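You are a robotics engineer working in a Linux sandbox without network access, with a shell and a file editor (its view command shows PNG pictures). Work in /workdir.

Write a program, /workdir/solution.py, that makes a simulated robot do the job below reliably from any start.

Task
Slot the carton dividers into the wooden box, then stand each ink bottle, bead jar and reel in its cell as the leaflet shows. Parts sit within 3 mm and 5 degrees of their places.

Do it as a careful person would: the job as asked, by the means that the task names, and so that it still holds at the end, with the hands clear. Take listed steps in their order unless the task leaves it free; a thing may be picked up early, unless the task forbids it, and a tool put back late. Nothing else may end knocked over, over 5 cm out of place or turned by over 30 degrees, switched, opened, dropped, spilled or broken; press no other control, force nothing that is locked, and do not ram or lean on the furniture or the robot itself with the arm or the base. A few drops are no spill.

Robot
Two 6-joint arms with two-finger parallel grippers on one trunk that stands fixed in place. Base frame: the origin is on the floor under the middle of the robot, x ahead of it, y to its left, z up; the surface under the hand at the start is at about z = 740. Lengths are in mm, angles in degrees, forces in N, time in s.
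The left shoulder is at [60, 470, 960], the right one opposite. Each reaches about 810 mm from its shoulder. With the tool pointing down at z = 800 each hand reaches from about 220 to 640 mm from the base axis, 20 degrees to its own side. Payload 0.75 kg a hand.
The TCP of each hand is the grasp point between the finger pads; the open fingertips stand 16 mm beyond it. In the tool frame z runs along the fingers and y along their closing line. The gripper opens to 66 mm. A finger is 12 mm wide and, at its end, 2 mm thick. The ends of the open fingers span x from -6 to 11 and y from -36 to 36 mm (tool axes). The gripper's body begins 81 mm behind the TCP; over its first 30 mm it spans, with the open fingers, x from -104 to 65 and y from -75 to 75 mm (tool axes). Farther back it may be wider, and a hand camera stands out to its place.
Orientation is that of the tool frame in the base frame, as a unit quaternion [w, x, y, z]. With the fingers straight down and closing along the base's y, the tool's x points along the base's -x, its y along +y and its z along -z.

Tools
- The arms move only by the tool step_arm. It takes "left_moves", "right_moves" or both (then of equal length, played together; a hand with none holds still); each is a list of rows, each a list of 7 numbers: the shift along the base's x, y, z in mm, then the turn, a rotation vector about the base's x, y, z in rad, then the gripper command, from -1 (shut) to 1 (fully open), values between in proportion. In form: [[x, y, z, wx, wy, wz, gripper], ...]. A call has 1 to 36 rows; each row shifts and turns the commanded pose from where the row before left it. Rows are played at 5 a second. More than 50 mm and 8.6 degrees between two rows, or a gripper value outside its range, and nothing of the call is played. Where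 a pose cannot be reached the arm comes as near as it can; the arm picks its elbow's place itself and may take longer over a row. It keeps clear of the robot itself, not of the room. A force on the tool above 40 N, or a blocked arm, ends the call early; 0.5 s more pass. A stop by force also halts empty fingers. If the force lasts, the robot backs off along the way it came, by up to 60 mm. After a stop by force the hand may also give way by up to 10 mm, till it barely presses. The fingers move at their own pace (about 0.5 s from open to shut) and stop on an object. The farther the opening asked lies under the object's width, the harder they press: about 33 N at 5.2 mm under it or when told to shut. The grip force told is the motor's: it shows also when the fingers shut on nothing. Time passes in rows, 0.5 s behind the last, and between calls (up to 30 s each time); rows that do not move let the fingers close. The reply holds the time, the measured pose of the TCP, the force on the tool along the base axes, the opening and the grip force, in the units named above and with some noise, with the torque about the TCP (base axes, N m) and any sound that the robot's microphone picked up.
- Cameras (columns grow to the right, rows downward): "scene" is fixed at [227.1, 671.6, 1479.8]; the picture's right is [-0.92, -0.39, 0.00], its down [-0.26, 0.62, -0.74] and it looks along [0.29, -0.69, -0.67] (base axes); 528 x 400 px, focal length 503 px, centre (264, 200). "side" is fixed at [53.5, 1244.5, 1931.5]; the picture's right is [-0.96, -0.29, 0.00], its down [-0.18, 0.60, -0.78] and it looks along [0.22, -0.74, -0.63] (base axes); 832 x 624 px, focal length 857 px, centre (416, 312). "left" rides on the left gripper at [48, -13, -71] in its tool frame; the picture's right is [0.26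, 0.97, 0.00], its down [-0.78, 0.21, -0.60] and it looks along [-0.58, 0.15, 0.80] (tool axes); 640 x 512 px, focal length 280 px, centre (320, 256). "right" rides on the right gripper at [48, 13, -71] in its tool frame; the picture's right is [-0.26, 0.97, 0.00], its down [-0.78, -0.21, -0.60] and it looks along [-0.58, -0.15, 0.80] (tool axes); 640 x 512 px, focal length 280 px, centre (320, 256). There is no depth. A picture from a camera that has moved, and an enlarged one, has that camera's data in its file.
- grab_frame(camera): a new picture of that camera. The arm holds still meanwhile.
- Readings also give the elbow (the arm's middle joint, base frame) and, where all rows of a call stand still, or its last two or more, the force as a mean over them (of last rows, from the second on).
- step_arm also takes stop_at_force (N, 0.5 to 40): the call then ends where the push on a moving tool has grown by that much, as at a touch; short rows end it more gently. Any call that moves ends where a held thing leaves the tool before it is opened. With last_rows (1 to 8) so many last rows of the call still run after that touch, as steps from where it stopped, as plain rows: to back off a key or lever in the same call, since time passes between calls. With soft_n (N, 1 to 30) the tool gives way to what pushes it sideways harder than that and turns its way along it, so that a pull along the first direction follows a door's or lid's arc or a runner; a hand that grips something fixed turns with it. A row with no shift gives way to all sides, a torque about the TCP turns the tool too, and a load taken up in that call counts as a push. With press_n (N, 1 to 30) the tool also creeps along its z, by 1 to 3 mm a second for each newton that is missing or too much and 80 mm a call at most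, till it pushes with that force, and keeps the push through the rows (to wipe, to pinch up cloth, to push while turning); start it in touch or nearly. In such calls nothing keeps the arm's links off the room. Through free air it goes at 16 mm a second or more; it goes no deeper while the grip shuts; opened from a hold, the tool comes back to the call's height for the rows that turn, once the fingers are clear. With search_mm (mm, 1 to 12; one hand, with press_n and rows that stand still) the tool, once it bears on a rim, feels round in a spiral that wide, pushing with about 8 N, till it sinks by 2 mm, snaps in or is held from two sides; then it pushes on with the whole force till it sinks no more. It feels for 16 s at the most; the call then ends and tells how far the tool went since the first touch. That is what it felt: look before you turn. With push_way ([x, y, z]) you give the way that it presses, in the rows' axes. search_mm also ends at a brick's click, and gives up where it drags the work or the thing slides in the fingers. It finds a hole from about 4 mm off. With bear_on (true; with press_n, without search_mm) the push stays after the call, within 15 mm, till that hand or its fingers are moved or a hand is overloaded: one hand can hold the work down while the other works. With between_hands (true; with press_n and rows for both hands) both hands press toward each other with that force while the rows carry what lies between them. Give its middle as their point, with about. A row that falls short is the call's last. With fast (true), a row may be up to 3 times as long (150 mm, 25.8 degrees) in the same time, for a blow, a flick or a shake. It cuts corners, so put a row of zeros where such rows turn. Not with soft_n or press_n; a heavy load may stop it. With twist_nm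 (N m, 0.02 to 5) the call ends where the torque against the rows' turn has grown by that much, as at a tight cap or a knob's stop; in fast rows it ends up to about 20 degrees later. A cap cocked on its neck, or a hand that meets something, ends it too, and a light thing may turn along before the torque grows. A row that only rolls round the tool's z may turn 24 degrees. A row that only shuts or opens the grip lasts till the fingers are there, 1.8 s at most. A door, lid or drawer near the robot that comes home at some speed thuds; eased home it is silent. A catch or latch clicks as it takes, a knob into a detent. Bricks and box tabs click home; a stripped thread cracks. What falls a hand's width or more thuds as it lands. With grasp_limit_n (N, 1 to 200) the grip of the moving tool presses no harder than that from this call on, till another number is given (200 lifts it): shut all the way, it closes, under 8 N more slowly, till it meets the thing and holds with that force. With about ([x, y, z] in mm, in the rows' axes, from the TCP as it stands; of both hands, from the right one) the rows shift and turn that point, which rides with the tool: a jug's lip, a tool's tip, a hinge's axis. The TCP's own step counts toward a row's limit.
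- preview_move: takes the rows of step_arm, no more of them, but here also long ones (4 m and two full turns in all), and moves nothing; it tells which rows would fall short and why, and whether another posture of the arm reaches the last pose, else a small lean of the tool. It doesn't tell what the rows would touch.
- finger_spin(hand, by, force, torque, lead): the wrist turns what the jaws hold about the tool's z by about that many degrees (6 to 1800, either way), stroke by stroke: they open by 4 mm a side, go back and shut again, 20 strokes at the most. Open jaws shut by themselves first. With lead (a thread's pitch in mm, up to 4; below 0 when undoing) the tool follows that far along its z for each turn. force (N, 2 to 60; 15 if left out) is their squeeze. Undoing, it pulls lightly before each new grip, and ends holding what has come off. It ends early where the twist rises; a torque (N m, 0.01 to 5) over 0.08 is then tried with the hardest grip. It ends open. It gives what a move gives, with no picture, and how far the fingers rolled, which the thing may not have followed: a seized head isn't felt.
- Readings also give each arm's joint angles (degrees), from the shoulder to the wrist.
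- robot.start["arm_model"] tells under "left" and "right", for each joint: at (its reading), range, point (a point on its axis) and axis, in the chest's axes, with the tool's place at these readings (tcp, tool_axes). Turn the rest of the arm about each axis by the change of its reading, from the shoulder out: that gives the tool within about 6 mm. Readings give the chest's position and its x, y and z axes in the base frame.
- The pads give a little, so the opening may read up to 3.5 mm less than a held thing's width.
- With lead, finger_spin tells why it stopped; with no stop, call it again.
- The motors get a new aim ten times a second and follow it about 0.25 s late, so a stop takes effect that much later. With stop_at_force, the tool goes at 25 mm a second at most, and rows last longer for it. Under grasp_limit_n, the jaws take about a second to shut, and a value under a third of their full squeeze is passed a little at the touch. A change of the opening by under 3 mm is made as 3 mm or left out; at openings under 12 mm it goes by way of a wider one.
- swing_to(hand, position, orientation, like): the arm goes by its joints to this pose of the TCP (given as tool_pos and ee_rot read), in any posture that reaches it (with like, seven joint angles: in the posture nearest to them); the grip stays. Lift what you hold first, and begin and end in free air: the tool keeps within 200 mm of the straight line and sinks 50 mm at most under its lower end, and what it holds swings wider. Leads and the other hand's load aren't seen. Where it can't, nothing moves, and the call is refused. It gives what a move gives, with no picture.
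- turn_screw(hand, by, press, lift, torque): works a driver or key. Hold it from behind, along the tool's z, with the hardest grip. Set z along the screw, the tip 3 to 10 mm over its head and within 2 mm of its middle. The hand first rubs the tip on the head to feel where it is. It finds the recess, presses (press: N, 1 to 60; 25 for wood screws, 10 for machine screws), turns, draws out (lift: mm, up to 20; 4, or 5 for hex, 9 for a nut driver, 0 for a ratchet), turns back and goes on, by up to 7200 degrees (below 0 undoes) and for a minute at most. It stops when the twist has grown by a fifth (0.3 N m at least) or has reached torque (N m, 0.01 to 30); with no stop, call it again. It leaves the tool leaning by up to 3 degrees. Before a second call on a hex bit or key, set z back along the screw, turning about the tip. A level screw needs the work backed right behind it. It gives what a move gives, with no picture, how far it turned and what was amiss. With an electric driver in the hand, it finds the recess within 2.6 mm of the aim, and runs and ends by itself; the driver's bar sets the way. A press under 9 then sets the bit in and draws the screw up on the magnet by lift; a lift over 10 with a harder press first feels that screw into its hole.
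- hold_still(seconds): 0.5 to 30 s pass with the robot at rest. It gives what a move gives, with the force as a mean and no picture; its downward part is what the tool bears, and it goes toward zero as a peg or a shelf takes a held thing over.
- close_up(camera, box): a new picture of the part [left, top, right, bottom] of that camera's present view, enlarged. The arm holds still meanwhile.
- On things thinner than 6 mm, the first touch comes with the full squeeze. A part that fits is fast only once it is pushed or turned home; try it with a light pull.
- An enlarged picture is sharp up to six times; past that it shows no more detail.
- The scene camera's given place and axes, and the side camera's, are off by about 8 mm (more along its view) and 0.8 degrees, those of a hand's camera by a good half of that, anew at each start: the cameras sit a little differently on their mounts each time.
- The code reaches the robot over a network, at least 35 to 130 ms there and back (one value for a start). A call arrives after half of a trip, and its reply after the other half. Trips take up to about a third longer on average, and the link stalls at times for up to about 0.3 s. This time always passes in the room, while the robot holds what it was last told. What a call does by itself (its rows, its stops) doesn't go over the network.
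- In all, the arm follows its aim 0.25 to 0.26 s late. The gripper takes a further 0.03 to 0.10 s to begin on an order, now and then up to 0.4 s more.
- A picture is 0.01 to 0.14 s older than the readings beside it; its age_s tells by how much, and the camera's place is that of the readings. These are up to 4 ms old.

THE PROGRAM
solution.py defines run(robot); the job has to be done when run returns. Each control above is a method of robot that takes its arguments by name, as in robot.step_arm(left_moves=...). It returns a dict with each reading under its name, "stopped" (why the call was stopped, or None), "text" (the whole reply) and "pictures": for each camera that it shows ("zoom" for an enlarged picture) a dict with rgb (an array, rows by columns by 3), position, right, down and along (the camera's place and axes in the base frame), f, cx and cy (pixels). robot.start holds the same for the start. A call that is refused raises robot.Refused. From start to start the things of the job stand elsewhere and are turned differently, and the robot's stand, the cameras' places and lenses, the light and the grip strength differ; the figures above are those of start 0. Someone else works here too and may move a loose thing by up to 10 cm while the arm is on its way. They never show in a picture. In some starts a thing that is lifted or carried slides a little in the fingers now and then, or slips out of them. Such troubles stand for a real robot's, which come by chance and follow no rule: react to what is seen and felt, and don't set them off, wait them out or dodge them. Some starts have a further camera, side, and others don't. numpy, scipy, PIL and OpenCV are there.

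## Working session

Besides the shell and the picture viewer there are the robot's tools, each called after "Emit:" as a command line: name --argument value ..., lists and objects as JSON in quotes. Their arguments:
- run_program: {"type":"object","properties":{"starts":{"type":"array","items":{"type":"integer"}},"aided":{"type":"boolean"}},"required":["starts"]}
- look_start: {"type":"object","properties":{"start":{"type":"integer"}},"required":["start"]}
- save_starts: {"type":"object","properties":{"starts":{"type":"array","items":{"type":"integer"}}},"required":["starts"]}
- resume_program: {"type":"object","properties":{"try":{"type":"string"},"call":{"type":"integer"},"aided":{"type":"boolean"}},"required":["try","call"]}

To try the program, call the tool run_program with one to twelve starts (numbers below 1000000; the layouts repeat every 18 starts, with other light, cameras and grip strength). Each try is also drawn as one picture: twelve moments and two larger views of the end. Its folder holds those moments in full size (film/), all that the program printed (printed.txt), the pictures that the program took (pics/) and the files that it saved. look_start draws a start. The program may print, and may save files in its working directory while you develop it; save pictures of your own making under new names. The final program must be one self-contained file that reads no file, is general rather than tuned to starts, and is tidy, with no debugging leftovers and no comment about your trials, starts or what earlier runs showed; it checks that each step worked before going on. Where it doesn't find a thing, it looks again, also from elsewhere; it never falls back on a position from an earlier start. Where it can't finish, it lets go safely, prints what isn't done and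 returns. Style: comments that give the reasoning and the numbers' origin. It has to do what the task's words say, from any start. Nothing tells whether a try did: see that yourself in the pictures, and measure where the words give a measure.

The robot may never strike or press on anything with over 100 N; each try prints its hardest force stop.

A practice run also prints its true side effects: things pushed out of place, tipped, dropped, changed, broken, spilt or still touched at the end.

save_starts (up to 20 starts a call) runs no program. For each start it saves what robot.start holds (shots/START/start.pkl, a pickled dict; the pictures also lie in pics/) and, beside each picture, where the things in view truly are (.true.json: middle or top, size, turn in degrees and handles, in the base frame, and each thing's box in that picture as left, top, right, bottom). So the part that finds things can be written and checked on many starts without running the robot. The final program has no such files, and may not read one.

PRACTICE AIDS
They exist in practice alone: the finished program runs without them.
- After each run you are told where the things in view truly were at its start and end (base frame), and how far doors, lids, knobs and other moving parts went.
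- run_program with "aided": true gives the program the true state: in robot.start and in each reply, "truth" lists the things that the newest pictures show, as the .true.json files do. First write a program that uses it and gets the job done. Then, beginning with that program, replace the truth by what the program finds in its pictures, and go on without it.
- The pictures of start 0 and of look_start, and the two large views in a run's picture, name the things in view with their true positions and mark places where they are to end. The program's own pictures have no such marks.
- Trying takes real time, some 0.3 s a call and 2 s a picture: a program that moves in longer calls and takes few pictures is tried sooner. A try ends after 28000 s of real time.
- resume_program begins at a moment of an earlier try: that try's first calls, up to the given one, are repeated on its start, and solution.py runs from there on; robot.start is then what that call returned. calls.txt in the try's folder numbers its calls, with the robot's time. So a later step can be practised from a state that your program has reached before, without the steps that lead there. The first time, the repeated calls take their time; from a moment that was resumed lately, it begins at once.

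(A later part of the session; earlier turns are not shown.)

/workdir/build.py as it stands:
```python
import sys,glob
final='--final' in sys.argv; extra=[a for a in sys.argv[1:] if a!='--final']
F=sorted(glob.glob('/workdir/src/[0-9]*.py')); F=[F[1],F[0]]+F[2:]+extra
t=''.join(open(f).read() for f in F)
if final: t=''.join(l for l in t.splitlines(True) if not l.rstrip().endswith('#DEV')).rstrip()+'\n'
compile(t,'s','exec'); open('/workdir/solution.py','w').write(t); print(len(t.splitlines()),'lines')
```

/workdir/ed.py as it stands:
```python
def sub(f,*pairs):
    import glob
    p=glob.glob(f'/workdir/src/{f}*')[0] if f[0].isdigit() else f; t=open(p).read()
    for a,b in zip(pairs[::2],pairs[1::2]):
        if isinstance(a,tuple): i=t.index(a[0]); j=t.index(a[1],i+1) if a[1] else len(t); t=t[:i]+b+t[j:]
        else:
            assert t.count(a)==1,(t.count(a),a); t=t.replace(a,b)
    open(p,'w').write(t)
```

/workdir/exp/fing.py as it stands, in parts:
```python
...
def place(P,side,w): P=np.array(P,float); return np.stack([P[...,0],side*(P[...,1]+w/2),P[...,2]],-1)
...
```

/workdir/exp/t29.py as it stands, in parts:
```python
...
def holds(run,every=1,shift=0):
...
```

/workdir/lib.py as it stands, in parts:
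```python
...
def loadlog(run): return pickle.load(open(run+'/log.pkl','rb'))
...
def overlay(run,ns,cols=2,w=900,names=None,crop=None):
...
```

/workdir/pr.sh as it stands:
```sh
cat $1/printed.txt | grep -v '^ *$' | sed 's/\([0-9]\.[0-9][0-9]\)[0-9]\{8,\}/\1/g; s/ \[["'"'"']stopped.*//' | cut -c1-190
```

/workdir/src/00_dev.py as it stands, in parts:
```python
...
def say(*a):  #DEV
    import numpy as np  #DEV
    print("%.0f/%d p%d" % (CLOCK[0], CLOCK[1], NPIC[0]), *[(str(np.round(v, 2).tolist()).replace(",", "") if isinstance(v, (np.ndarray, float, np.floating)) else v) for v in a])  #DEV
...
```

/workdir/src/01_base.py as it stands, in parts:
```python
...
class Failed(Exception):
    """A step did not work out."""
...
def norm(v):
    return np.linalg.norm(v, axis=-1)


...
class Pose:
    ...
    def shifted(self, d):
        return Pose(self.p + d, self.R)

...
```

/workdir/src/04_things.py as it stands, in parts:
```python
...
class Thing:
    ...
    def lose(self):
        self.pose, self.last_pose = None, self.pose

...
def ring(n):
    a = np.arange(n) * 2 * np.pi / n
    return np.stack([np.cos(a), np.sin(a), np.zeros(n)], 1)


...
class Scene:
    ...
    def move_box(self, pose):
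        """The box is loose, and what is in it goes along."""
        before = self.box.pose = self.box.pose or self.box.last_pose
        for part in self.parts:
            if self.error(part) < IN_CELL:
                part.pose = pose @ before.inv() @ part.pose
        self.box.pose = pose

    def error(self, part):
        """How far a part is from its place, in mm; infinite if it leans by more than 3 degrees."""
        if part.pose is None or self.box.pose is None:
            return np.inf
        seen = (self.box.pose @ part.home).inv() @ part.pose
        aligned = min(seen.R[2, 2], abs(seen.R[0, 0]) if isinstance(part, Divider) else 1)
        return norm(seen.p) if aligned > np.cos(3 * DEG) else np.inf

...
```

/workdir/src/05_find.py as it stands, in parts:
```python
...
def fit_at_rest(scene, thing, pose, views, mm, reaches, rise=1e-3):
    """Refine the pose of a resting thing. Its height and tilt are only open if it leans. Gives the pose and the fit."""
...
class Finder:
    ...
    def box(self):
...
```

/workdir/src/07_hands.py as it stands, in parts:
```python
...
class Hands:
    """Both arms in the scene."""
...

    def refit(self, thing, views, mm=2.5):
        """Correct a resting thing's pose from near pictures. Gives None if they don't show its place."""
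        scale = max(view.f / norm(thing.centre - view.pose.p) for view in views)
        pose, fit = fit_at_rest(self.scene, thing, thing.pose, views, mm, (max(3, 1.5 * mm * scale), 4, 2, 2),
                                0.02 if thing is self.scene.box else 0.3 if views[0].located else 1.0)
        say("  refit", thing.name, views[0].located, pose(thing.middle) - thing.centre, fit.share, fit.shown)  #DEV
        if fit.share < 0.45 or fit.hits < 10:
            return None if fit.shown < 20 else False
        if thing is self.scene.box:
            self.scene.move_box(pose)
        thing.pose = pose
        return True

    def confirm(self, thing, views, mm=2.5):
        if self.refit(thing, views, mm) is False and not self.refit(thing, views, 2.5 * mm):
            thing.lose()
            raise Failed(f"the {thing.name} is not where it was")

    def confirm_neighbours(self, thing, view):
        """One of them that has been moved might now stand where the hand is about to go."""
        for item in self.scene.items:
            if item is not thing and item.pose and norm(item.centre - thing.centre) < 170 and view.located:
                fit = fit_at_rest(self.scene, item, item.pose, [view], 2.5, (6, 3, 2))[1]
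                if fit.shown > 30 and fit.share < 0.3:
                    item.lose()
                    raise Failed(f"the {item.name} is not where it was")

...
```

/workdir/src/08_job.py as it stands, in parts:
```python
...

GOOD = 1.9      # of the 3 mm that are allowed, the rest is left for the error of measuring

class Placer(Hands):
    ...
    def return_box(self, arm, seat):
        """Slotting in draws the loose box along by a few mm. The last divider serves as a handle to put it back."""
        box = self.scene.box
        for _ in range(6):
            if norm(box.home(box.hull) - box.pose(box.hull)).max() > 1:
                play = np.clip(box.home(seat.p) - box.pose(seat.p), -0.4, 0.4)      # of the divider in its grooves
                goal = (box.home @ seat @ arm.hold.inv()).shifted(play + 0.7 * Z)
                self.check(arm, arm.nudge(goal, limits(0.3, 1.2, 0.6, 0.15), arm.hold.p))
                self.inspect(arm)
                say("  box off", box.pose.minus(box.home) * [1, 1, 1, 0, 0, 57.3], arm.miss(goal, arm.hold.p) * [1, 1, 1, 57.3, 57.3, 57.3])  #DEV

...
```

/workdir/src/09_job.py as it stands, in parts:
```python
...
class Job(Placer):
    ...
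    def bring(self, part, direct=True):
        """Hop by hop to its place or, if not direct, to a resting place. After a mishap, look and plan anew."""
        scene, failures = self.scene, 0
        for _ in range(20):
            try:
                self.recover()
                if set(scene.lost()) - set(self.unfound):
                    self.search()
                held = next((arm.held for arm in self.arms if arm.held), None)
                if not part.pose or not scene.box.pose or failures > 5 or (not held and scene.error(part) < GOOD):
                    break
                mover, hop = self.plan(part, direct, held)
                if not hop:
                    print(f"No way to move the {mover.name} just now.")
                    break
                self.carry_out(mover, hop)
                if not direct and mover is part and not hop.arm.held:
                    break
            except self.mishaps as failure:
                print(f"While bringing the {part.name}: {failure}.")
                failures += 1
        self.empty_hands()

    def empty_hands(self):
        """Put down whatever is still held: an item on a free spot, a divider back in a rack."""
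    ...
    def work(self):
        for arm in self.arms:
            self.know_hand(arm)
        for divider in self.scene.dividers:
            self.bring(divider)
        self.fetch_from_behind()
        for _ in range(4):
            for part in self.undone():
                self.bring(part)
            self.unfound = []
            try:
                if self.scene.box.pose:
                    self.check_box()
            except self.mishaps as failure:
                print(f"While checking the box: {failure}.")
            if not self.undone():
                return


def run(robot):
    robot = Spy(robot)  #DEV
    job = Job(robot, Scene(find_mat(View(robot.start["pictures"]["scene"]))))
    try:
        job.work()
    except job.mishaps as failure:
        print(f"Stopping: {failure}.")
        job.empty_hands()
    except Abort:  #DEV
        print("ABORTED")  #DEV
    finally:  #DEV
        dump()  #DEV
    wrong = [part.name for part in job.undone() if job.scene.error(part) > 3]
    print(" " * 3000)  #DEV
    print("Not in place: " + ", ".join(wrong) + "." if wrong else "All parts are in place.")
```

```bash
cd /workdir; sh pr.sh runs/018_start102 | sed -n '/ p127 /,/ p156 /p' | grep -v hold | cut -c1-130; ./py - <<'E'
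from lib import *
L=loadlog('runs/018_start102')
for l in L:
    if l['kind']=='view' and 120<=l['n']<=153 and not l.get('zoom'): print(l['n'],l['hand'],l['by'],l['moved'][:3].round(1),end='; ')
overlay('runs/018_start102',[148,149,150,151],2,800,names=['box','short'])
E
```

```text
120 right grid [-0.   0.1 -0. ]; 122 right box [-0.1  0.   0.2]; 124 right grid [0.3 0.2 0.3]; 125 left grid [ 0.7  0.9 -0.4]; 126 left grid [-0.1 -0.  -0. ]; 127 right grid [ 0.2 -0.2 -0.7]; 129 left grid [-0.1  0.  -0.1]; 131 left grid [-0.4 -0.1  0. ]; 133 left grid [ 0.4  0.  -0.4]; 135 left grid [-0.1  0.   0.3]; 137 left grid [-0.1 -0.1  0.2]; 139 left grid [-0.1 -0.3 -0.2]; 141 left grid [-0.2  0.1  0.2]; 143 left grid [ 0.1  0.1 -0.1]; 145 left grid [ 0.2  0.4 -0.1]; 147 left grid [-0.1 -0.3  0.2]; 149 left grid [ 0.1 -0.   0.1]; 151 left grid [-0.   0.1 -0. ]; 152 right grid [-0.3  0.5 -0.3]; 153 right grid [-0.2 -0.2  0.1]; 
```

View /workdir/pics/m.png

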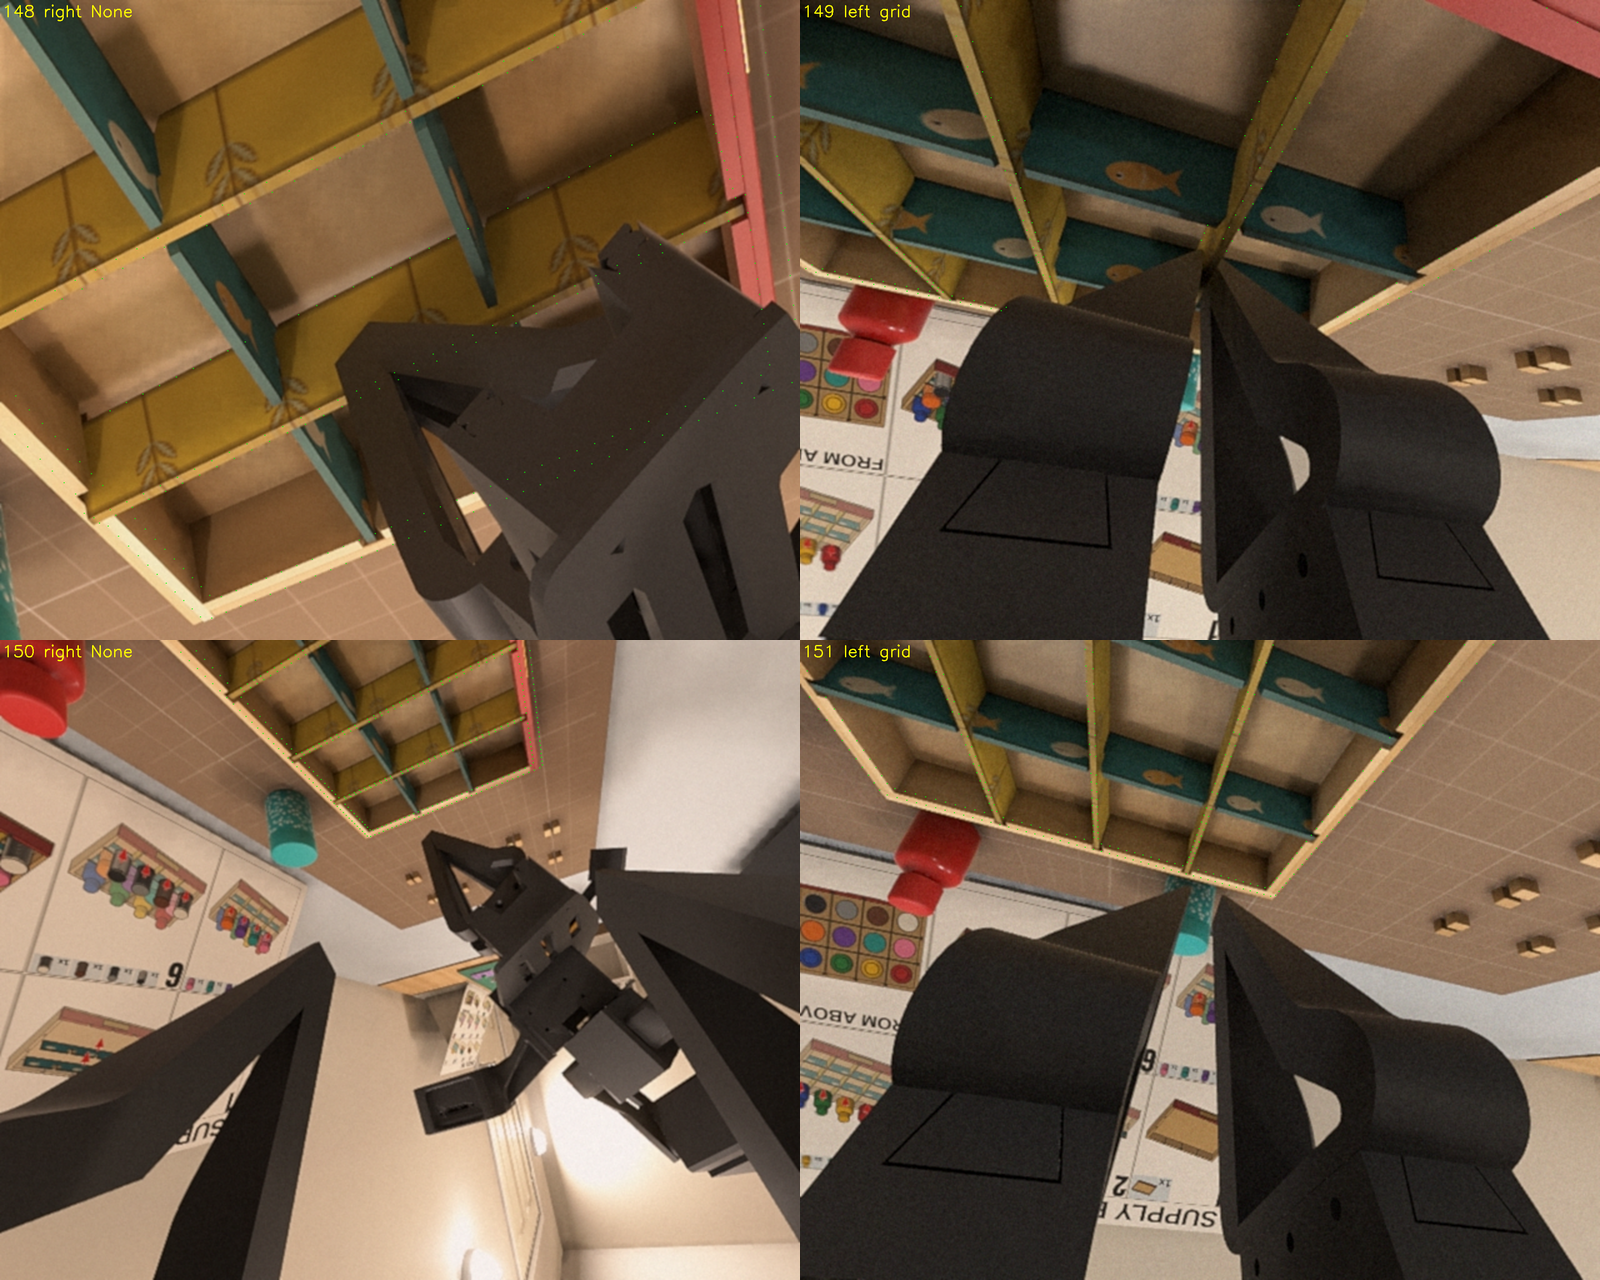

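```bash
cd /workdir; python3 - <<'E'
from ed import sub
sub('07',('    def refit(self','    def confirm_neighbours'),'''    def refit(self, thing, views, mm=2.5):
        """Correct a resting thing's pose, good to about mm, from near pictures. Gives None if they don't show its place."""
        def fitted(mm):
            return fit_at_rest(self.scene, thing, thing.pose, views, mm, (max(3, 1.5 * mm * scale), 4, 2, 2), rise)
        scale = max(view.f / norm(thing.centre - view.pose.p) for view in views)
        rise = 0.02 if thing is self.scene.box else 0.3 if views[0].located else 1.0
        pose, fit = fitted(mm)
        first = fit.weakest  #DEV
        if fit.share < 0.45 or fit.weakest < 0.3:
            pose, fit = max((pose, fit), fitted(2.5 * mm), key=lambda found: found[1].hits)
        say("  refit", thing.name, views[0].located, pose(thing.middle) - thing.centre, fit.share, fit.shown, first, fit.weakest)  #DEV
        if fit.share < 0.45 or fit.hits < 10:
            return None if fit.shown < 20 else False
        if thing is self.scene.box:
            self.scene.move_box(pose)
        thing.pose = pose
        return True

    def confirm(self, thing, views, mm=2.5):
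        if self.refit(thing, views, mm) is False:
            thing.lose()
            raise Failed(f"the {thing.name} is not where it was")

''')
E
cat > exp/t30.py <<'E'
sys=__import__('sys'); sys.path.insert(0,'exp')
from t29 import *
import lib
for run in sys.argv[1:]:
    s=int(run.split('start')[-1]); W=[]
    for n,S,a,views in holds(run):
        if len(views)==2:
            out=[]; lib.say=lambda *a:out.append(a); H=Hands.__new__(Hands); H.scene=S; H.refit(S.box,views,1.2); o=out[0]; W.append(o[6])
            if o[6]<.3: print(s,n,o[3].round(1),np.round(o[4:],2))
    print(s,np.percentile(W,[5,25,50]))
E
(./py exp/t30.py runs/018_start10[1-5] > /tmp/a.txt &  ./py exp/t30.py runs/018_start10[6-9] runs/018_start11? > /tmp/b.txt; wait); cat /tmp/a.txt /tmp/b.txt | head -70; sh pr.sh runs/018_start106 | grep -E ' p1(2[4-9]|3[0-9]|40) ' | grep -v refit | cut -c1-130
```

```text
101 [0.62 0.83 0.91]
102 [0.56 0.75 0.94]
103 [0.58 0.82 0.94]
104 [0.7  0.84 0.92]
105 [0.5  0.76 0.91]
106 [0.56 0.81 0.93]
107 [0.61 0.85 0.93]
108 [0.45 0.84 0.93]
109 [0.64 0.87 0.9 ]
110 [0.57 0.83 0.91]
111 [0.54 0.82 0.92]
443/305 p124   hold short divider 1.12 1.12 [1.09 0.26 1.34] [-0.27 -0.56 0.35] opening 1.3
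443/305 p124   ends [[0.08 0.04 12.55] [-0.85 1.72 28.46]] [-2.0 -4.4 3.5]
445/308 p126   hold short divider 1.15 1.15 [1.06 0.23 1.34] [-0.3 -0.44 0.26] opening 1.3
445/308 p126   ends [[-0.13 0.67 12.81] [-0.14 1.13 12.72]] [-4.6 -5.8 3.1]
447/311 p128   hold short divider 1.05 1.05 [1.11 0.11 1.38] [-0.4 -1.09 0.12] opening 1.3
447/311 p128   ends [[-0.82 -0.13 0.41] [-0.85 2.09 1.9]] [-2.0 -2.9 2.4]
448/314 p130   hold short divider 1.09 1.09 [1.01 0.01 1.26] [0.15 -1.83 0.02] opening 1.3
448/314 p130   box off [-3.61 0.44 -0.14 0.0 0.0 -1.28] [2.46 -2.38 0.38 -0.42 0.46 -0.27]
449/317 p132   hold short divider 1.09 1.09 [1.23 0.03 1.55] [0.32 -2.52 0.01] opening 1.3
449/317 p132   box off [-3.33 0.7 -0.15 0.0 0.0 -1.43] [2.05 -2.82 0.04 0.12 0.94 -0.4]
450/320 p134   hold short divider 0.62 1.03 [-1.0 0.2 3.03] [0.59 -3.51 0.2] opening 1.3
450/320 p134   box off [-3.3 0.72 -0.15 0.0 0.0 -1.41] [2.1 -2.82 0.62 -0.53 0.31 -0.38]
454/323 p136   hold short divider 1.03 1.03 [-0.34 0.03 2.58] [0.21 -3.72 0.05] opening 1.3
454/323 p136   box off [-3.28 0.65 -0.16 0.0 0.0 -1.42] [-0.69 -1.99 -0.32 -0.19 1.1 -0.16]
455/326 p138   hold short divider 1.03 1.03 [-1.3 0.05 3.26] [0.07 -3.96 -0.03] opening 1.3
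455/326 p138   box off [-3.27 0.67 -0.16 0.0 0.0 -1.35] [0.52 -2.03 -0.18 -0.46 1.13 -0.33]
456/329 p140   hold short divider 1.05 1.05 [-1.29 0.02 3.28] [0.21 -4.4 0.01] opening 1.3
456/329 p140   box off [-3.37 0.61 -0.16 0.0 0.0 -1.32] [-0.07 -2.15 0.22 -0.43 1.0 -0.6]
```

```bash
cd /workdir; sed -i 's/or fit.weakest < 0.3:/or fit.weakest < 0.65:/' src/07_hands.py; sed -i 's/if o\[6\]<.3:/if o[7]>o[6]+.08 or norm(o[3])>1.6:/' exp/t30.py; (./py exp/t30.py runs/018_start10[1-5] > /tmp/a.txt &  ./py exp/t30.py runs/018_start10[6-9] runs/018_start11? > /tmp/b.txt; wait); cat /tmp/a.txt /tmp/b.txt | head -50; python3 - <<'E'
import re,glob
rows=[]
for f in glob.glob('/workdir/runs/01[578]_*/printed.txt'):
    e=None
    for l in open(f):
        n=[float(x) for x in re.findall(r'-?\d+\.\d+',l)]
        if ' ends ' in l: e=(n[2],n[5])
        if ' seat ' in l and e: rows.append((max(e),max(n[3],n[6]))); e=None
print(len(rows),sorted(rows)[-14:],sorted(rows,key=lambda r:r[1])[-6:])
E
```

```text
101 [0.62 0.83 0.91]
102 120 [-1.6 -0.5 -0. ] [  0.92 162.     0.75   0.75]
102 [0.56 0.75 0.94]
103 89 [ 1.8 -1.1  0. ] [  0.99 185.     0.55   0.97]
103 105 [ 2.8 -0.1 -0. ] [  1. 214.   1.   1.]
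103 [0.58 0.82 0.94]
104 73 [-1.6  0.6 -0. ] [  0.92 247.     0.84   0.84]
104 93 [ 1.5 -1.7  0. ] [  0.94 178.     0.94   0.94]
104 [0.7  0.84 0.92]
105 [0.5  0.76 0.91]
106 [0.56 0.81 0.93]
107 [0.61 0.85 0.93]
108 84 [-1.6 -0.7 -0. ] [  0.96 170.     0.93   0.93]
108 [0.45 0.84 0.93]
109 219 [-0.   0.1 -0. ] [  0.89 120.     0.61   0.72]
109 [0.64 0.87 0.9 ]
110 42 [-0.9  1.4 -0. ] [  0.76 253.     0.75   0.75]
110 91 [ 1.5 -0.8 -0. ] [  0.94 167.     0.91   0.91]
110 [0.57 0.83 0.91]
111 [0.54 0.82 0.92]
178 [(3.57, 0.25), (3.62, 0.16), (3.69, 0.32), (3.74, 0.4), (3.8, 0.2), (3.81, 0.05), (3.87, 0.28), (3.9, 0.14), (3.95, 0.14), (3.95, 0.34), (3.99, 0.17), (3.99, 0.18), (22.46, 0.65), (107.29, -0.27)] [(2.12, 0.55), (1.63, 0.57), (2.08, 0.59), (22.46, 0.65), (1.29, 0.65), (2.74, 0.66)]
```

```bash
cd /workdir; grep -n "weakest" src/*.py | cut -c1-150; ./py - <<'E'
sys=__import__('sys'); sys.path.insert(0,'exp')
from t29 import *
for n,S,a,views in holds('runs/018_start102'):
    if 135<=n<=149 and len(views)==2:
        o=[]
        scale=max(v.f/norm(S.box.centre-v.pose.p) for v in views)
        for mm,dx in ((1.2,0),(3,0),(1.2,3)):
            p,f=fit_at_rest(S,S.box,S.box.pose.shifted(X*dx),views,mm,(max(3,1.5*mm*scale),4,2,2),.02); o+=[(p.p-S.box.pose.p)[:2].round(1),round(f.share,2),round(f.weakest,2),'|']
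        print(n,*o)
E
```

```text
src/02_view.py:105:        self.weakest = eigvalsh((slopes.T * on_edge) @ slopes + slack, slopes.T @ slopes + slack)[0]
src/07_hands.py:165:        first = fit.weakest  #DEV
src/07_hands.py:166:        if fit.share < 0.45 or fit.weakest < 0.65:
src/07_hands.py:168:        say("  refit", thing.name, views[0].located, pose(thing.middle) - thing.centre, fit.share, fit.shown, first, fit.weakest) 
src/07_hands.py:198:            return fit.hits / (fit.shown + 4) + colour / 4, start + fit.x, fit.weakest
135 [-0.6  0.3] 0.92 0.55 | [-0.6  0.3] 0.92 0.54 | [2.4 0.4] 0.57 0.37 |
137 [0.  0.1] 0.91 0.54 | [0.  0.1] 0.91 0.53 | [3.  0.2] 0.57 0.35 |
139 [-0.6 -1.4] 0.6 0.7 | [-0.6 -1.4] 0.6 0.7 | [ 2.5 -1.3] 0.9 0.5 |
141 [0.1 0. ] 0.62 0.58 | [0.1 0. ] 0.62 0.57 | [3.1 0.1] 0.9 0.46 |
143 [ 0.1 -0. ] 0.57 0.61 | [ 0.1 -0. ] 0.57 0.6 | [3.1 0. ] 0.89 0.44 |
145 [-0.1  0.4] 0.6 0.62 | [-0.1  0.4] 0.6 0.61 | [2.9 0.5] 0.9 0.41 |
147 [-0.   0.1] 0.61 0.67 | [-0.   0.1] 0.61 0.66 | [3.1 0.1] 0.9 0.45 |
149 [ 0.1 -0.1] 0.61 0.4 | [ 0.1 -0.1] 0.6 0.39 | [ 3.2 -0. ] 0.94 0.88 |
```

```bash
cd /workdir; python3 - <<'E'
from ed import sub
sub('07','''        def fitted(mm):
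            return fit_at_rest(self.scene, thing, thing.pose, views, mm, (max(3, 1.5 * mm * scale), 4, 2, 2), rise)
''','''        def fitted(mm, shift=0):
            return fit_at_rest(self.scene, thing, thing.pose.shifted(shift), views, mm, (max(3, 1.5 * mm * scale), 4, 2, 2), rise)
''','''        if fit.share < 0.45 or fit.weakest < 0.65:
            pose, fit = max((pose, fit), fitted(2.5 * mm), key=lambda found: found[1].hits)
''','''        if fit.share < 0.75 or fit.weakest < 0.3:       # it may have moved farther, and lie on the wrong edges
            others = [fitted(2.5 * mm)] + [fitted(mm, 2.5 * mm * way) for way in ring(4)]
            pose, fit = max([(pose, fit)] + [other for other in others if other[1].hits > 1.15 * fit.hits],
                            key=lambda found: found[1].hits)
''')
sub('08','''        """Slotting in draws the loose box along by a few mm. The last divider serves as a handle to put it back."""''',
'''        """Slotting in draws the loose box along by a few mm. The last divider, just off the floor, serves to put it back."""''',
'play + 0.7 * Z','play + 2.5 * Z')
sub('09','''        for divider in self.scene.dividers:
            self.bring(divider)
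''','''        for divider in self.scene.dividers:     # the short ones lock the long ones in, so none can be made up for later
            if not any(self.bring(divider) for _ in range(3)):
                raise Failed(f"a {divider.name} can't be slotted in")
''','''        """Hop by hop to its place or, if not direct, to a resting place. After a mishap, look and plan anew."""''',
'''        """Hop by hop to its place or, if not direct, to a resting place. Tells whether it is in its place.

        After a mishap, look and plan anew.
        """''','''                failures += 1
        self.empty_hands()
''','''                failures += 1
        self.empty_hands()
        return scene.error(part) < ALLOWED
''','job.scene.error(part) > 3]','job.scene.error(part) > ALLOWED]')
sub('08','GOOD = 1.9      # of the 3 mm that are allowed, the rest is left for the error of measuring','''ALLOWED = 3.0       # how far a part may be from its place, by the task
GOOD = 1.9          # and by the pictures: the rest is left for the error of measuring''')
E
(./py exp/t30.py runs/018_start10[1-5] > /tmp/a.txt &  ./py exp/t30.py runs/018_start10[6-9] runs/018_start11? > /tmp/b.txt; wait); cat /tmp/a.txt /tmp/b.txt | grep '\] \[' | head -50
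```

```text
102 120 [-1.6 -0.5 -0. ] [  0.92 162.     0.75   0.75]
102 139 [ 2.5 -1.3 -0. ] [  0.9 149.    0.7   0.5]
102 141 [3.1 0.1 0. ] [  0.9  152.     0.58   0.46]
102 143 [ 3.1  0.  -0. ] [  0.89 148.     0.61   0.44]
102 145 [ 2.9  0.5 -0. ] [  0.9  150.     0.62   0.41]
102 147 [3.1 0.1 0. ] [  0.9  147.     0.67   0.45]
102 149 [ 3.2 -0.   0. ] [  0.94 147.     0.4    0.88]
103 89 [-1.2 -1.1  0. ] [  0.77 195.     0.55   0.55]
103 105 [ 2.8 -0.1 -0. ] [  1. 214.   1.   1.]
104 73 [-1.6  0.6 -0. ] [  0.92 247.     0.84   0.84]
104 93 [ 1.5 -1.7  0. ] [  0.94 178.     0.94   0.94]
108 84 [-1.6 -0.7 -0. ] [  0.96 170.     0.93   0.93]
110 42 [-0.9  1.4 -0. ] [  0.76 253.     0.75   0.75]
110 91 [ 1.5 -0.8 -0. ] [  0.94 167.     0.91   0.91]
```

```bash
cd /workdir; sed -i 's/if fit.share < 0.75 or fit.weakest/if fit.share < 0.85 or fit.weakest/' src/07_hands.py; sed -i 's/print(" " \* 3000)  #DEV/print("\\n" * 3000)  #DEV/' src/09_job.py; python3 build.py; cp -r src keep/src_019; cat > exp/score.py <<'E'
# box-relative errors from a pasted "truly, at the end" line, if the run folder keeps it
import sys,glob,os
for r in sys.argv[1:]: print(r,os.listdir(r))
E
python3 exp/score.py runs/018_start101; tail -3 runs/018_start101/calls.txt | cut -c1-200
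```

```text
2274 lines
runs/018_start101 ['film', 'calls.txt', 'solution.py', 'printed.txt', 'pics', 'log.pkl', 'film.png']
735 1036.6 s grab_frame
736 1036.8 s close_up
737 1039.3 s step_arm
```

Emit:
run_program --starts '[112,113,114,115,116,117,118,119,121,122,128,129]'

```text
start 112: the program ran to its end; ended at 993 s after 727 calls; force stops 0; side effects: none; picture: runs/019_start112/film.png
truly, at the start (base frame, mm): long divider middle [565.0, 245.0, 760.0], turned -90.0 degrees; long divider middle [605.0, 245.0, 760.0], turned -90.0 degrees; short divider middle [445.0, 245.0, 760.0], turned -90.0 degrees; short divider middle [485.0, 245.0, 760.0], turned -90.0 degrees; short divider middle [525.0, 245.0, 760.0], turned -90.0 degrees; red ink bottle middle [633.0, -76.0, 778.0], turned 160.0 degrees; yellow ink bottle middle [292.0, -79.0, 769.0], turned -37.0 degrees; green ink bottle middle [739.0, -353.0, 756.0], turned -89.0 degrees; blue ink bottle middle [604.0, -272.0, 778.0], turned -47.0 degrees; pink bead jar middle [480.0, -291.0, 772.0], turned 178.0 degrees; teal bead jar middle [647.0, 46.0, 772.0], turned 143.0 degrees; purple bead jar middle [510.0, -237.0, 772.0], turned -90.0 degrees; orange bead jar middle [673.0, -176.0, 772.0], turned -121.0 degrees; white thread reel middle [662.0, -242.0, 775.0], turned -122.0 degrees; brown thread reel middle [546.0, -183.0, 775.0], turned 92.0 degrees; grey thread reel middle [530.0, -360.0, 775.0], turned -162.0 degrees
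truly, at the end (base frame, mm): long divider middle [502.0, -16.0, 765.0], turned -90.0 degrees; long divider middle [547.0, -16.0, 765.0], turned -90.0 degrees; short divider middle [524.0, 29.0, 765.0], turned 0.0 degrees; short divider middle [524.0, -16.0, 765.0], turned 180.0 degrees; short divider middle [524.0, -61.0, 765.0], turned 0.0 degrees; red ink bottle middle [569.0, 51.0, 783.0], turned 159.0 degrees; yellow ink bottle middle [569.0, 7.0, 783.0], turned 62.0 degrees; green ink bottle middle [568.0, -38.0, 783.0], turned -63.0 degrees; blue ink bottle middle [569.0, -85.0, 783.0], turned -30.0 degrees; pink bead jar middle [524.0, 52.0, 777.0], turned -22.0 degrees; teal bead jar middle [525.0, 7.0, 777.0], turned 171.0 degrees; purple bead jar middle [524.0, -38.0, 777.0], turned -110.0 degrees; orange bead jar middle [524.0, -83.0, 777.0], turned -98.0 degrees; white thread reel middle [479.0, 51.0, 780.0], turned -63.0 degrees; brown thread reel middle [478.0, 7.0, 780.0], turned 119.0 degrees; grey thread reel middle [479.0, -38.0, 780.0], turned -115.0 degrees



















































































































































































































































































































































































































































































































































































































































































































































































































































































































































































































































































































































































































































































































































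
























































































































































































































































































































































































































































































































































































































































































































































































































































































































































































































































































































































































































All parts are in place.

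start 113: the program ran to its end; ended at 1054 s after 709 calls; force stops 0; side effects: none; picture: runs/019_start113/film.png
truly, at the start (base frame, mm): long divider middle [565.0, 195.0, 760.0], turned -90.0 degrees; long divider middle [605.0, 195.0, 760.0], turned -90.0 degrees; short divider middle [445.0, 195.0, 760.0], turned -90.0 degrees; short divider middle [485.0, 195.0, 760.0], turned -90.0 degrees; short divider middle [525.0, 195.0, 760.0], turned -90.0 degrees; red ink bottle middle [672.0, -198.0, 778.0], turned -2.0 degrees; yellow ink bottle middle [401.0, -193.0, 778.0], turned 80.0 degrees; green ink bottle middle [714.0, -330.0, 769.0], turned -138.0 degrees; blue ink bottle middle [652.0, -437.0, 778.0], turned 125.0 degrees; pink bead jar middle [377.0, -413.0, 763.0], turned -154.0 degrees; teal bead jar middle [636.0, 62.0, 772.0], turned -140.0 degrees; purple bead jar middle [505.0, -272.0, 772.0], turned 125.0 degrees; orange bead jar middle [582.0, -240.0, 772.0], turned 58.0 degrees; white thread reel middle [672.0, -117.0, 775.0], turned -5.0 degrees; brown thread reel middle [667.0, -272.0, 775.0], turned 85.0 degrees; grey thread reel middle [642.0, -345.0, 775.0], turned 48.0 degrees
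truly, at the end (base frame, mm): long divider middle [548.0, -65.0, 765.0], turned -91.0 degrees; long divider middle [503.0, -65.0, 765.0], turned -91.0 degrees; short divider middle [526.0, -20.0, 765.0], turned -1.0 degrees; short divider middle [525.0, -65.0, 765.0], turned 179.0 degrees; short divider middle [525.0, -110.0, 765.0], turned 179.0 degrees; red ink bottle middle [572.0, 1.0, 783.0], turned 1.0 degrees; yellow ink bottle middle [571.0, -44.0, 783.0], turned 45.0 degrees; green ink bottle middle [570.0, -90.0, 783.0], turned -138.0 degrees; blue ink bottle middle [568.0, -133.0, 783.0], turned 105.0 degrees; pink bead jar middle [527.0, 2.0, 777.0], turned -8.0 degrees; teal bead jar middle [526.0, -43.0, 777.0], turned -129.0 degrees; purple bead jar middle [524.0, -88.0, 777.0], turned 120.0 degrees; orange bead jar middle [524.0, -133.0, 777.0], turned 113.0 degrees; white thread reel middle [481.0, 3.0, 780.0], turned 31.0 degrees; brown thread reel middle [480.0, -41.0, 780.0], turned 55.0 degrees; grey thread reel middle [480.0, -87.0, 780.0], turned 78.0 degrees















































































































































































































































































































































































































































































































































































































































































































































































































































































































































































































































































































































































































































































































































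




























































































































































































































































































































































































































































































































































































































































































































































































































































































































































































































































































































































































































All parts are in place.

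start 114: the program ran to its end; ended at 990 s after 712 calls; force stops 0; side effects: none; picture: runs/019_start114/film.png
truly, at the start (base frame, mm): long divider middle [565.0, 245.0, 760.0], turned -90.0 degrees; long divider middle [605.0, 245.0, 760.0], turned -90.0 degrees; short divider middle [445.0, 245.0, 760.0], turned -90.0 degrees; short divider middle [485.0, 245.0, 760.0], turned -90.0 degrees; short divider middle [525.0, 245.0, 760.0], turned -90.0 degrees; red ink bottle middle [650.0, -60.0, 778.0], turned 122.0 degrees; yellow ink bottle middle [335.0, -30.0, 769.0], turned 140.0 degrees; green ink bottle middle [748.0, -309.0, 756.0], turned -88.0 degrees; blue ink bottle middle [599.0, -261.0, 778.0], turned 74.0 degrees; pink bead jar middle [377.0, -255.0, 763.0], turned -98.0 degrees; teal bead jar middle [637.0, -143.0, 772.0], turned 43.0 degrees; purple bead jar middle [510.0, -237.0, 772.0], turned -90.0 degrees; orange bead jar middle [580.0, -175.0, 772.0], turned -90.0 degrees; white thread reel middle [650.0, -237.0, 775.0], turned -90.0 degrees; brown thread reel middle [664.0, 20.0, 775.0], turned 148.0 degrees; grey thread reel middle [676.0, -377.0, 775.0], turned 178.0 degrees
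truly, at the end (base frame, mm): long divider middle [503.0, -16.0, 765.0], turned -90.0 degrees; long divider middle [548.0, -16.0, 765.0], turned -90.0 degrees; short divider middle [525.0, 29.0, 765.0], turned 0.0 degrees; short divider middle [525.0, -16.0, 765.0], turned 180.0 degrees; short divider middle [526.0, -61.0, 765.0], turned 0.0 degrees; red ink bottle middle [571.0, 52.0, 783.0], turned 163.0 degrees; yellow ink bottle middle [570.0, 6.0, 783.0], turned -117.0 degrees; green ink bottle middle [571.0, -39.0, 783.0], turned 135.0 degrees; blue ink bottle middle [570.0, -84.0, 783.0], turned 98.0 degrees; pink bead jar middle [526.0, 51.0, 777.0], turned -117.0 degrees; teal bead jar middle [524.0, 6.0, 777.0], turned 67.0 degrees; purple bead jar middle [525.0, -38.0, 777.0], turned -102.0 degrees; orange bead jar middle [525.0, -84.0, 777.0], turned -42.0 degrees; white thread reel middle [480.0, 53.0, 780.0], turned -77.0 degrees; brown thread reel middle [482.0, 7.0, 780.0], turned -164.0 degrees; grey thread reel middle [481.0, -38.0, 780.0], turned -134.0 degrees

















































































































































































































































































































































































































































































































































































































































































































































































































































































































































































































































































































































































































































































































































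


























































































































































































































































































































































































































































































































































































































































































































































































































































































































































































































































































































































































































All parts are in place.

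start 115: the program ran to its end; ended at 1087 s after 772 calls; force stops 0; side effects: none; picture: runs/019_start115/film.png
truly, at the start (base frame, mm): long divider middle [565.0, 245.0, 760.0], turned -90.0 degrees; long divider middle [605.0, 245.0, 760.0], turned -90.0 degrees; short divider middle [445.0, 245.0, 760.0], turned -90.0 degrees; short divider middle [485.0, 245.0, 760.0], turned -90.0 degrees; short divider middle [525.0, 245.0, 760.0], turned -90.0 degrees; red ink bottle middle [649.0, -202.0, 778.0], turned -19.0 degrees; yellow ink bottle middle [304.0, -29.0, 769.0], turned 56.0 degrees; green ink bottle middle [593.0, -283.0, 778.0], turned -79.0 degrees; blue ink bottle middle [510.0, -330.0, 778.0], turned -90.0 degrees; pink bead jar middle [296.0, -264.0, 763.0], turned 177.0 degrees; teal bead jar middle [633.0, 0.0, 772.0], turned 62.0 degrees; purple bead jar middle [525.0, -193.0, 772.0], turned 100.0 degrees; orange bead jar middle [580.0, -175.0, 772.0], turned -90.0 degrees; white thread reel middle [681.0, -68.0, 775.0], turned 54.0 degrees; brown thread reel middle [672.0, -148.0, 775.0], turned -99.0 degrees; grey thread reel middle [601.0, -371.0, 775.0], turned 31.0 degrees
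truly, at the end (base frame, mm): long divider middle [503.0, -14.0, 765.0], turned -89.0 degrees; long divider middle [548.0, -14.0, 765.0], turned -89.0 degrees; short divider middle [525.0, 31.0, 765.0], turned 1.0 degrees; short divider middle [526.0, -14.0, 765.0], turned 1.0 degrees; short divider middle [526.0, -59.0, 765.0], turned -179.0 degrees; red ink bottle middle [570.0, 53.0, 783.0], turned -23.0 degrees; yellow ink bottle middle [570.0, 9.0, 783.0], turned 142.0 degrees; green ink bottle middle [570.0, -37.0, 783.0], turned 5.0 degrees; blue ink bottle middle [571.0, -81.0, 783.0], turned -93.0 degrees; pink bead jar middle [525.0, 54.0, 777.0], turned 136.0 degrees; teal bead jar middle [525.0, 9.0, 777.0], turned 53.0 degrees; purple bead jar middle [525.0, -36.0, 777.0], turned 144.0 degrees; orange bead jar middle [525.0, -82.0, 777.0], turned -34.0 degrees; white thread reel middle [481.0, 54.0, 780.0], turned -58.0 degrees; brown thread reel middle [480.0, 8.0, 780.0], turned -128.0 degrees; grey thread reel middle [480.0, -37.0, 780.0], turned 76.0 degrees






















































































































































































































































































































































































































































































































































































































































































































































































































































































































































































































































































































































































































































































































































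





















































































































































































































































































































































































































































































































































































































































































































































































































































































































































































































































































































































































































All parts are in place.

start 116: the program ran to its end; ended at 938 s after 655 calls; force stops 0; side effects: none; picture: runs/019_start116/film.png
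truly, at the start (base frame, mm): long divider middle [565.0, 245.0, 760.0], turned -90.0 degrees; long divider middle [605.0, 245.0, 760.0], turned -90.0 degrees; short divider middle [445.0, 245.0, 760.0], turned -90.0 degrees; short divider middle [485.0, 245.0, 760.0], turned -90.0 degrees; short divider middle [525.0, 245.0, 760.0], turned -90.0 degrees; red ink bottle middle [580.0, -237.0, 778.0], turned -90.0 degrees; yellow ink bottle middle [344.0, -31.0, 769.0], turned 152.0 degrees; green ink bottle middle [570.0, -347.0, 778.0], turned 12.0 degrees; blue ink bottle middle [643.0, -375.0, 778.0], turned -76.0 degrees; pink bead jar middle [412.0, -372.0, 772.0], turned -47.0 degrees; teal bead jar middle [631.0, -70.0, 772.0], turned 180.0 degrees; purple bead jar middle [510.0, -237.0, 772.0], turned -90.0 degrees; orange bead jar middle [543.0, -163.0, 772.0], turned 159.0 degrees; white thread reel middle [650.0, -237.0, 775.0], turned -90.0 degrees; brown thread reel middle [634.0, -10.0, 775.0], turned 14.0 degrees; grey thread reel middle [624.0, -309.0, 775.0], turned 2.0 degrees
truly, at the end (base frame, mm): long divider middle [503.0, -14.0, 765.0], turned -90.0 degrees; long divider middle [548.0, -14.0, 765.0], turned -90.0 degrees; short divider middle [525.0, 30.0, 765.0], turned 0.0 degrees; short divider middle [525.0, -15.0, 765.0], turned 0.0 degrees; short divider middle [526.0, -59.0, 765.0], turned 0.0 degrees; red ink bottle middle [570.0, 52.0, 783.0], turned -103.0 degrees; yellow ink bottle middle [570.0, 9.0, 783.0], turned -112.0 degrees; green ink bottle middle [570.0, -38.0, 783.0], turned 149.0 degrees; blue ink bottle middle [572.0, -82.0, 783.0], turned -83.0 degrees; pink bead jar middle [526.0, 53.0, 777.0], turned 144.0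 degrees; teal bead jar middle [525.0, 8.0, 777.0], turned 168.0 degrees; purple bead jar middle [525.0, -37.0, 777.0], turned -108.0 degrees; orange bead jar middle [526.0, -82.0, 777.0], turned -141.0 degrees; white thread reel middle [481.0, 53.0, 780.0], turned -30.0 degrees; brown thread reel middle [481.0, 9.0, 780.0], turned -9.0 degrees; grey thread reel middle [481.0, -37.0, 780.0], turned 43.0 degrees

































































































































































































































































































































































































































































































































































































































































































































































































































































































































































































































































































































































































































































































































































































































































































































































































































































































































































































































































































































































































































































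










































































































































































































































































































































































































































































































All parts are in place.

start 117: the program ran to its end; ended at 1054 s after 731 calls; force stops 0; side effects: none; picture: runs/019_start117/film.png
truly, at the start (base frame, mm): long divider middle [565.0, 245.0, 760.0], turned -90.0 degrees; long divider middle [605.0, 245.0, 760.0], turned -90.0 degrees; short divider middle [445.0, 245.0, 760.0], turned -90.0 degrees; short divider middle [485.0, 245.0, 760.0], turned -90.0 degrees; short divider middle [525.0, 245.0, 760.0], turned -90.0 degrees; red ink bottle middle [580.0, -237.0, 778.0], turned -90.0 degrees; yellow ink bottle middle [398.0, -26.0, 778.0], turned 39.0 degrees; green ink bottle middle [583.0, -375.0, 778.0], turned -157.0 degrees; blue ink bottle middle [525.0, -365.0, 778.0], turned 105.0 degrees; pink bead jar middle [468.0, -275.0, 772.0], turned 178.0 degrees; teal bead jar middle [587.0, -162.0, 772.0], turned 53.0 degrees; purple bead jar middle [641.0, -41.0, 772.0], turned -159.0 degrees; orange bead jar middle [631.0, 107.0, 772.0], turned 10.0 degrees; white thread reel middle [684.0, -127.0, 775.0], turned -87.0 degrees; brown thread reel middle [510.0, -175.0, 775.0], turned -90.0 degrees; grey thread reel middle [522.0, -306.0, 775.0], turned -86.0 degrees
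truly, at the end (base frame, mm): long divider middle [502.0, -15.0, 765.0], turned -90.0 degrees; long divider middle [547.0, -15.0, 765.0], turned -90.0 degrees; short divider middle [525.0, 30.0, 765.0], turned 0.0 degrees; short divider middle [524.0, -61.0, 765.0], turned 0.0 degrees; short divider middle [524.0, -15.0, 765.0], turned -1.0 degrees; red ink bottle middle [569.0, 52.0, 783.0], turned -114.0 degrees; yellow ink bottle middle [570.0, 7.0, 783.0], turned 121.0 degrees; green ink bottle middle [570.0, -39.0, 783.0], turned -78.0 degrees; blue ink bottle middle [569.0, -83.0, 783.0], turned 63.0 degrees; pink bead jar middle [525.0, 53.0, 777.0], turned 173.0 degrees; teal bead jar middle [524.0, 8.0, 777.0], turned 78.0 degrees; purple bead jar middle [523.0, -37.0, 777.0], turned -144.0 degrees; orange bead jar middle [523.0, -83.0, 777.0], turned -32.0 degrees; white thread reel middle [479.0, 54.0, 780.0], turned -75.0 degrees; brown thread reel middle [479.0, 7.0, 780.0], turned -60.0 degrees; grey thread reel middle [478.0, -38.0, 780.0], turned -38.0 degrees





















































































































































































































































































































































































































































































































































































































































































































































































































































































































































































































































































































































































































































































































































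






















































































































































































































































































































































































































































































































































































































































































































































































































































































































































































































































































































































































































All parts are in place.

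start 118: the program ran to its end; ended at 1035 s after 740 calls; force stops 0; side effects: none; picture: runs/019_start118/film.png
truly, at the start (base frame, mm): long divider middle [565.0, 345.0, 760.0], turned -90.0 degrees; long divider middle [605.0, 345.0, 760.0], turned -90.0 degrees; short divider middle [445.0, 345.0, 760.0], turned -90.0 degrees; short divider middle [485.0, 345.0, 760.0], turned -90.0 degrees; short divider middle [525.0, 345.0, 760.0], turned -90.0 degrees; red ink bottle middle [672.0, -113.0, 778.0], turned -114.0 degrees; yellow ink bottle middle [291.0, -31.0, 769.0], turned -35.0 degrees; green ink bottle middle [574.0, -278.0, 778.0], turned -12.0 degrees; blue ink bottle middle [672.0, -293.0, 778.0], turned 19.0 degrees; pink bead jar middle [321.0, -186.0, 763.0], turned -171.0 degrees; teal bead jar middle [648.0, -51.0, 772.0], turned -6.0 degrees; purple bead jar middle [657.0, 27.0, 772.0], turned 109.0 degrees; orange bead jar middle [638.0, 182.0, 772.0], turned -51.0 degrees; white thread reel middle [667.0, 124.0, 775.0], turned -57.0 degrees; brown thread reel middle [591.0, -63.0, 775.0], turned 71.0 degrees; grey thread reel middle [553.0, -217.0, 775.0], turned -177.0 degrees
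truly, at the end (base frame, mm): long divider middle [547.0, 85.0, 765.0], turned -91.0 degrees; long divider middle [502.0, 85.0, 765.0], turned -91.0 degrees; short divider middle [525.0, 130.0, 765.0], turned 0.0 degrees; short divider middle [525.0, 85.0, 765.0], turned 179.0 degrees; short divider middle [524.0, 40.0, 765.0], turned -1.0 degrees; red ink bottle middle [570.0, 151.0, 783.0], turned 170.0 degrees; yellow ink bottle middle [569.0, 108.0, 783.0], turned 56.0 degrees; green ink bottle middle [570.0, 62.0, 783.0], turned 103.0 degrees; blue ink bottle middle [568.0, 16.0, 783.0], turned 97.0 degrees; pink bead jar middle [525.0, 153.0, 777.0], turned -170.0 degrees; teal bead jar middle [525.0, 108.0, 777.0], turned 25.0 degrees; purple bead jar middle [524.0, 61.0, 777.0], turned 81.0 degrees; orange bead jar middle [524.0, 18.0, 777.0], turned -86.0 degrees; white thread reel middle [480.0, 153.0, 780.0], turned -86.0 degrees; brown thread reel middle [480.0, 109.0, 780.0], turned 103.0 degrees; grey thread reel middle [479.0, 63.0, 780.0], turned -86.0 degrees





















































































































































































































































































































































































































































































































































































































































































































































































































































































































































































































































































































































































































































































































































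






















































































































































































































































































































































































































































































































































































































































































































































































































































































































































































































































































































































































































All parts are in place.

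start 119: the program ran to its end; ended at 1089 s after 785 calls; force stops 0; side effects: none; picture: runs/019_start119/film.png
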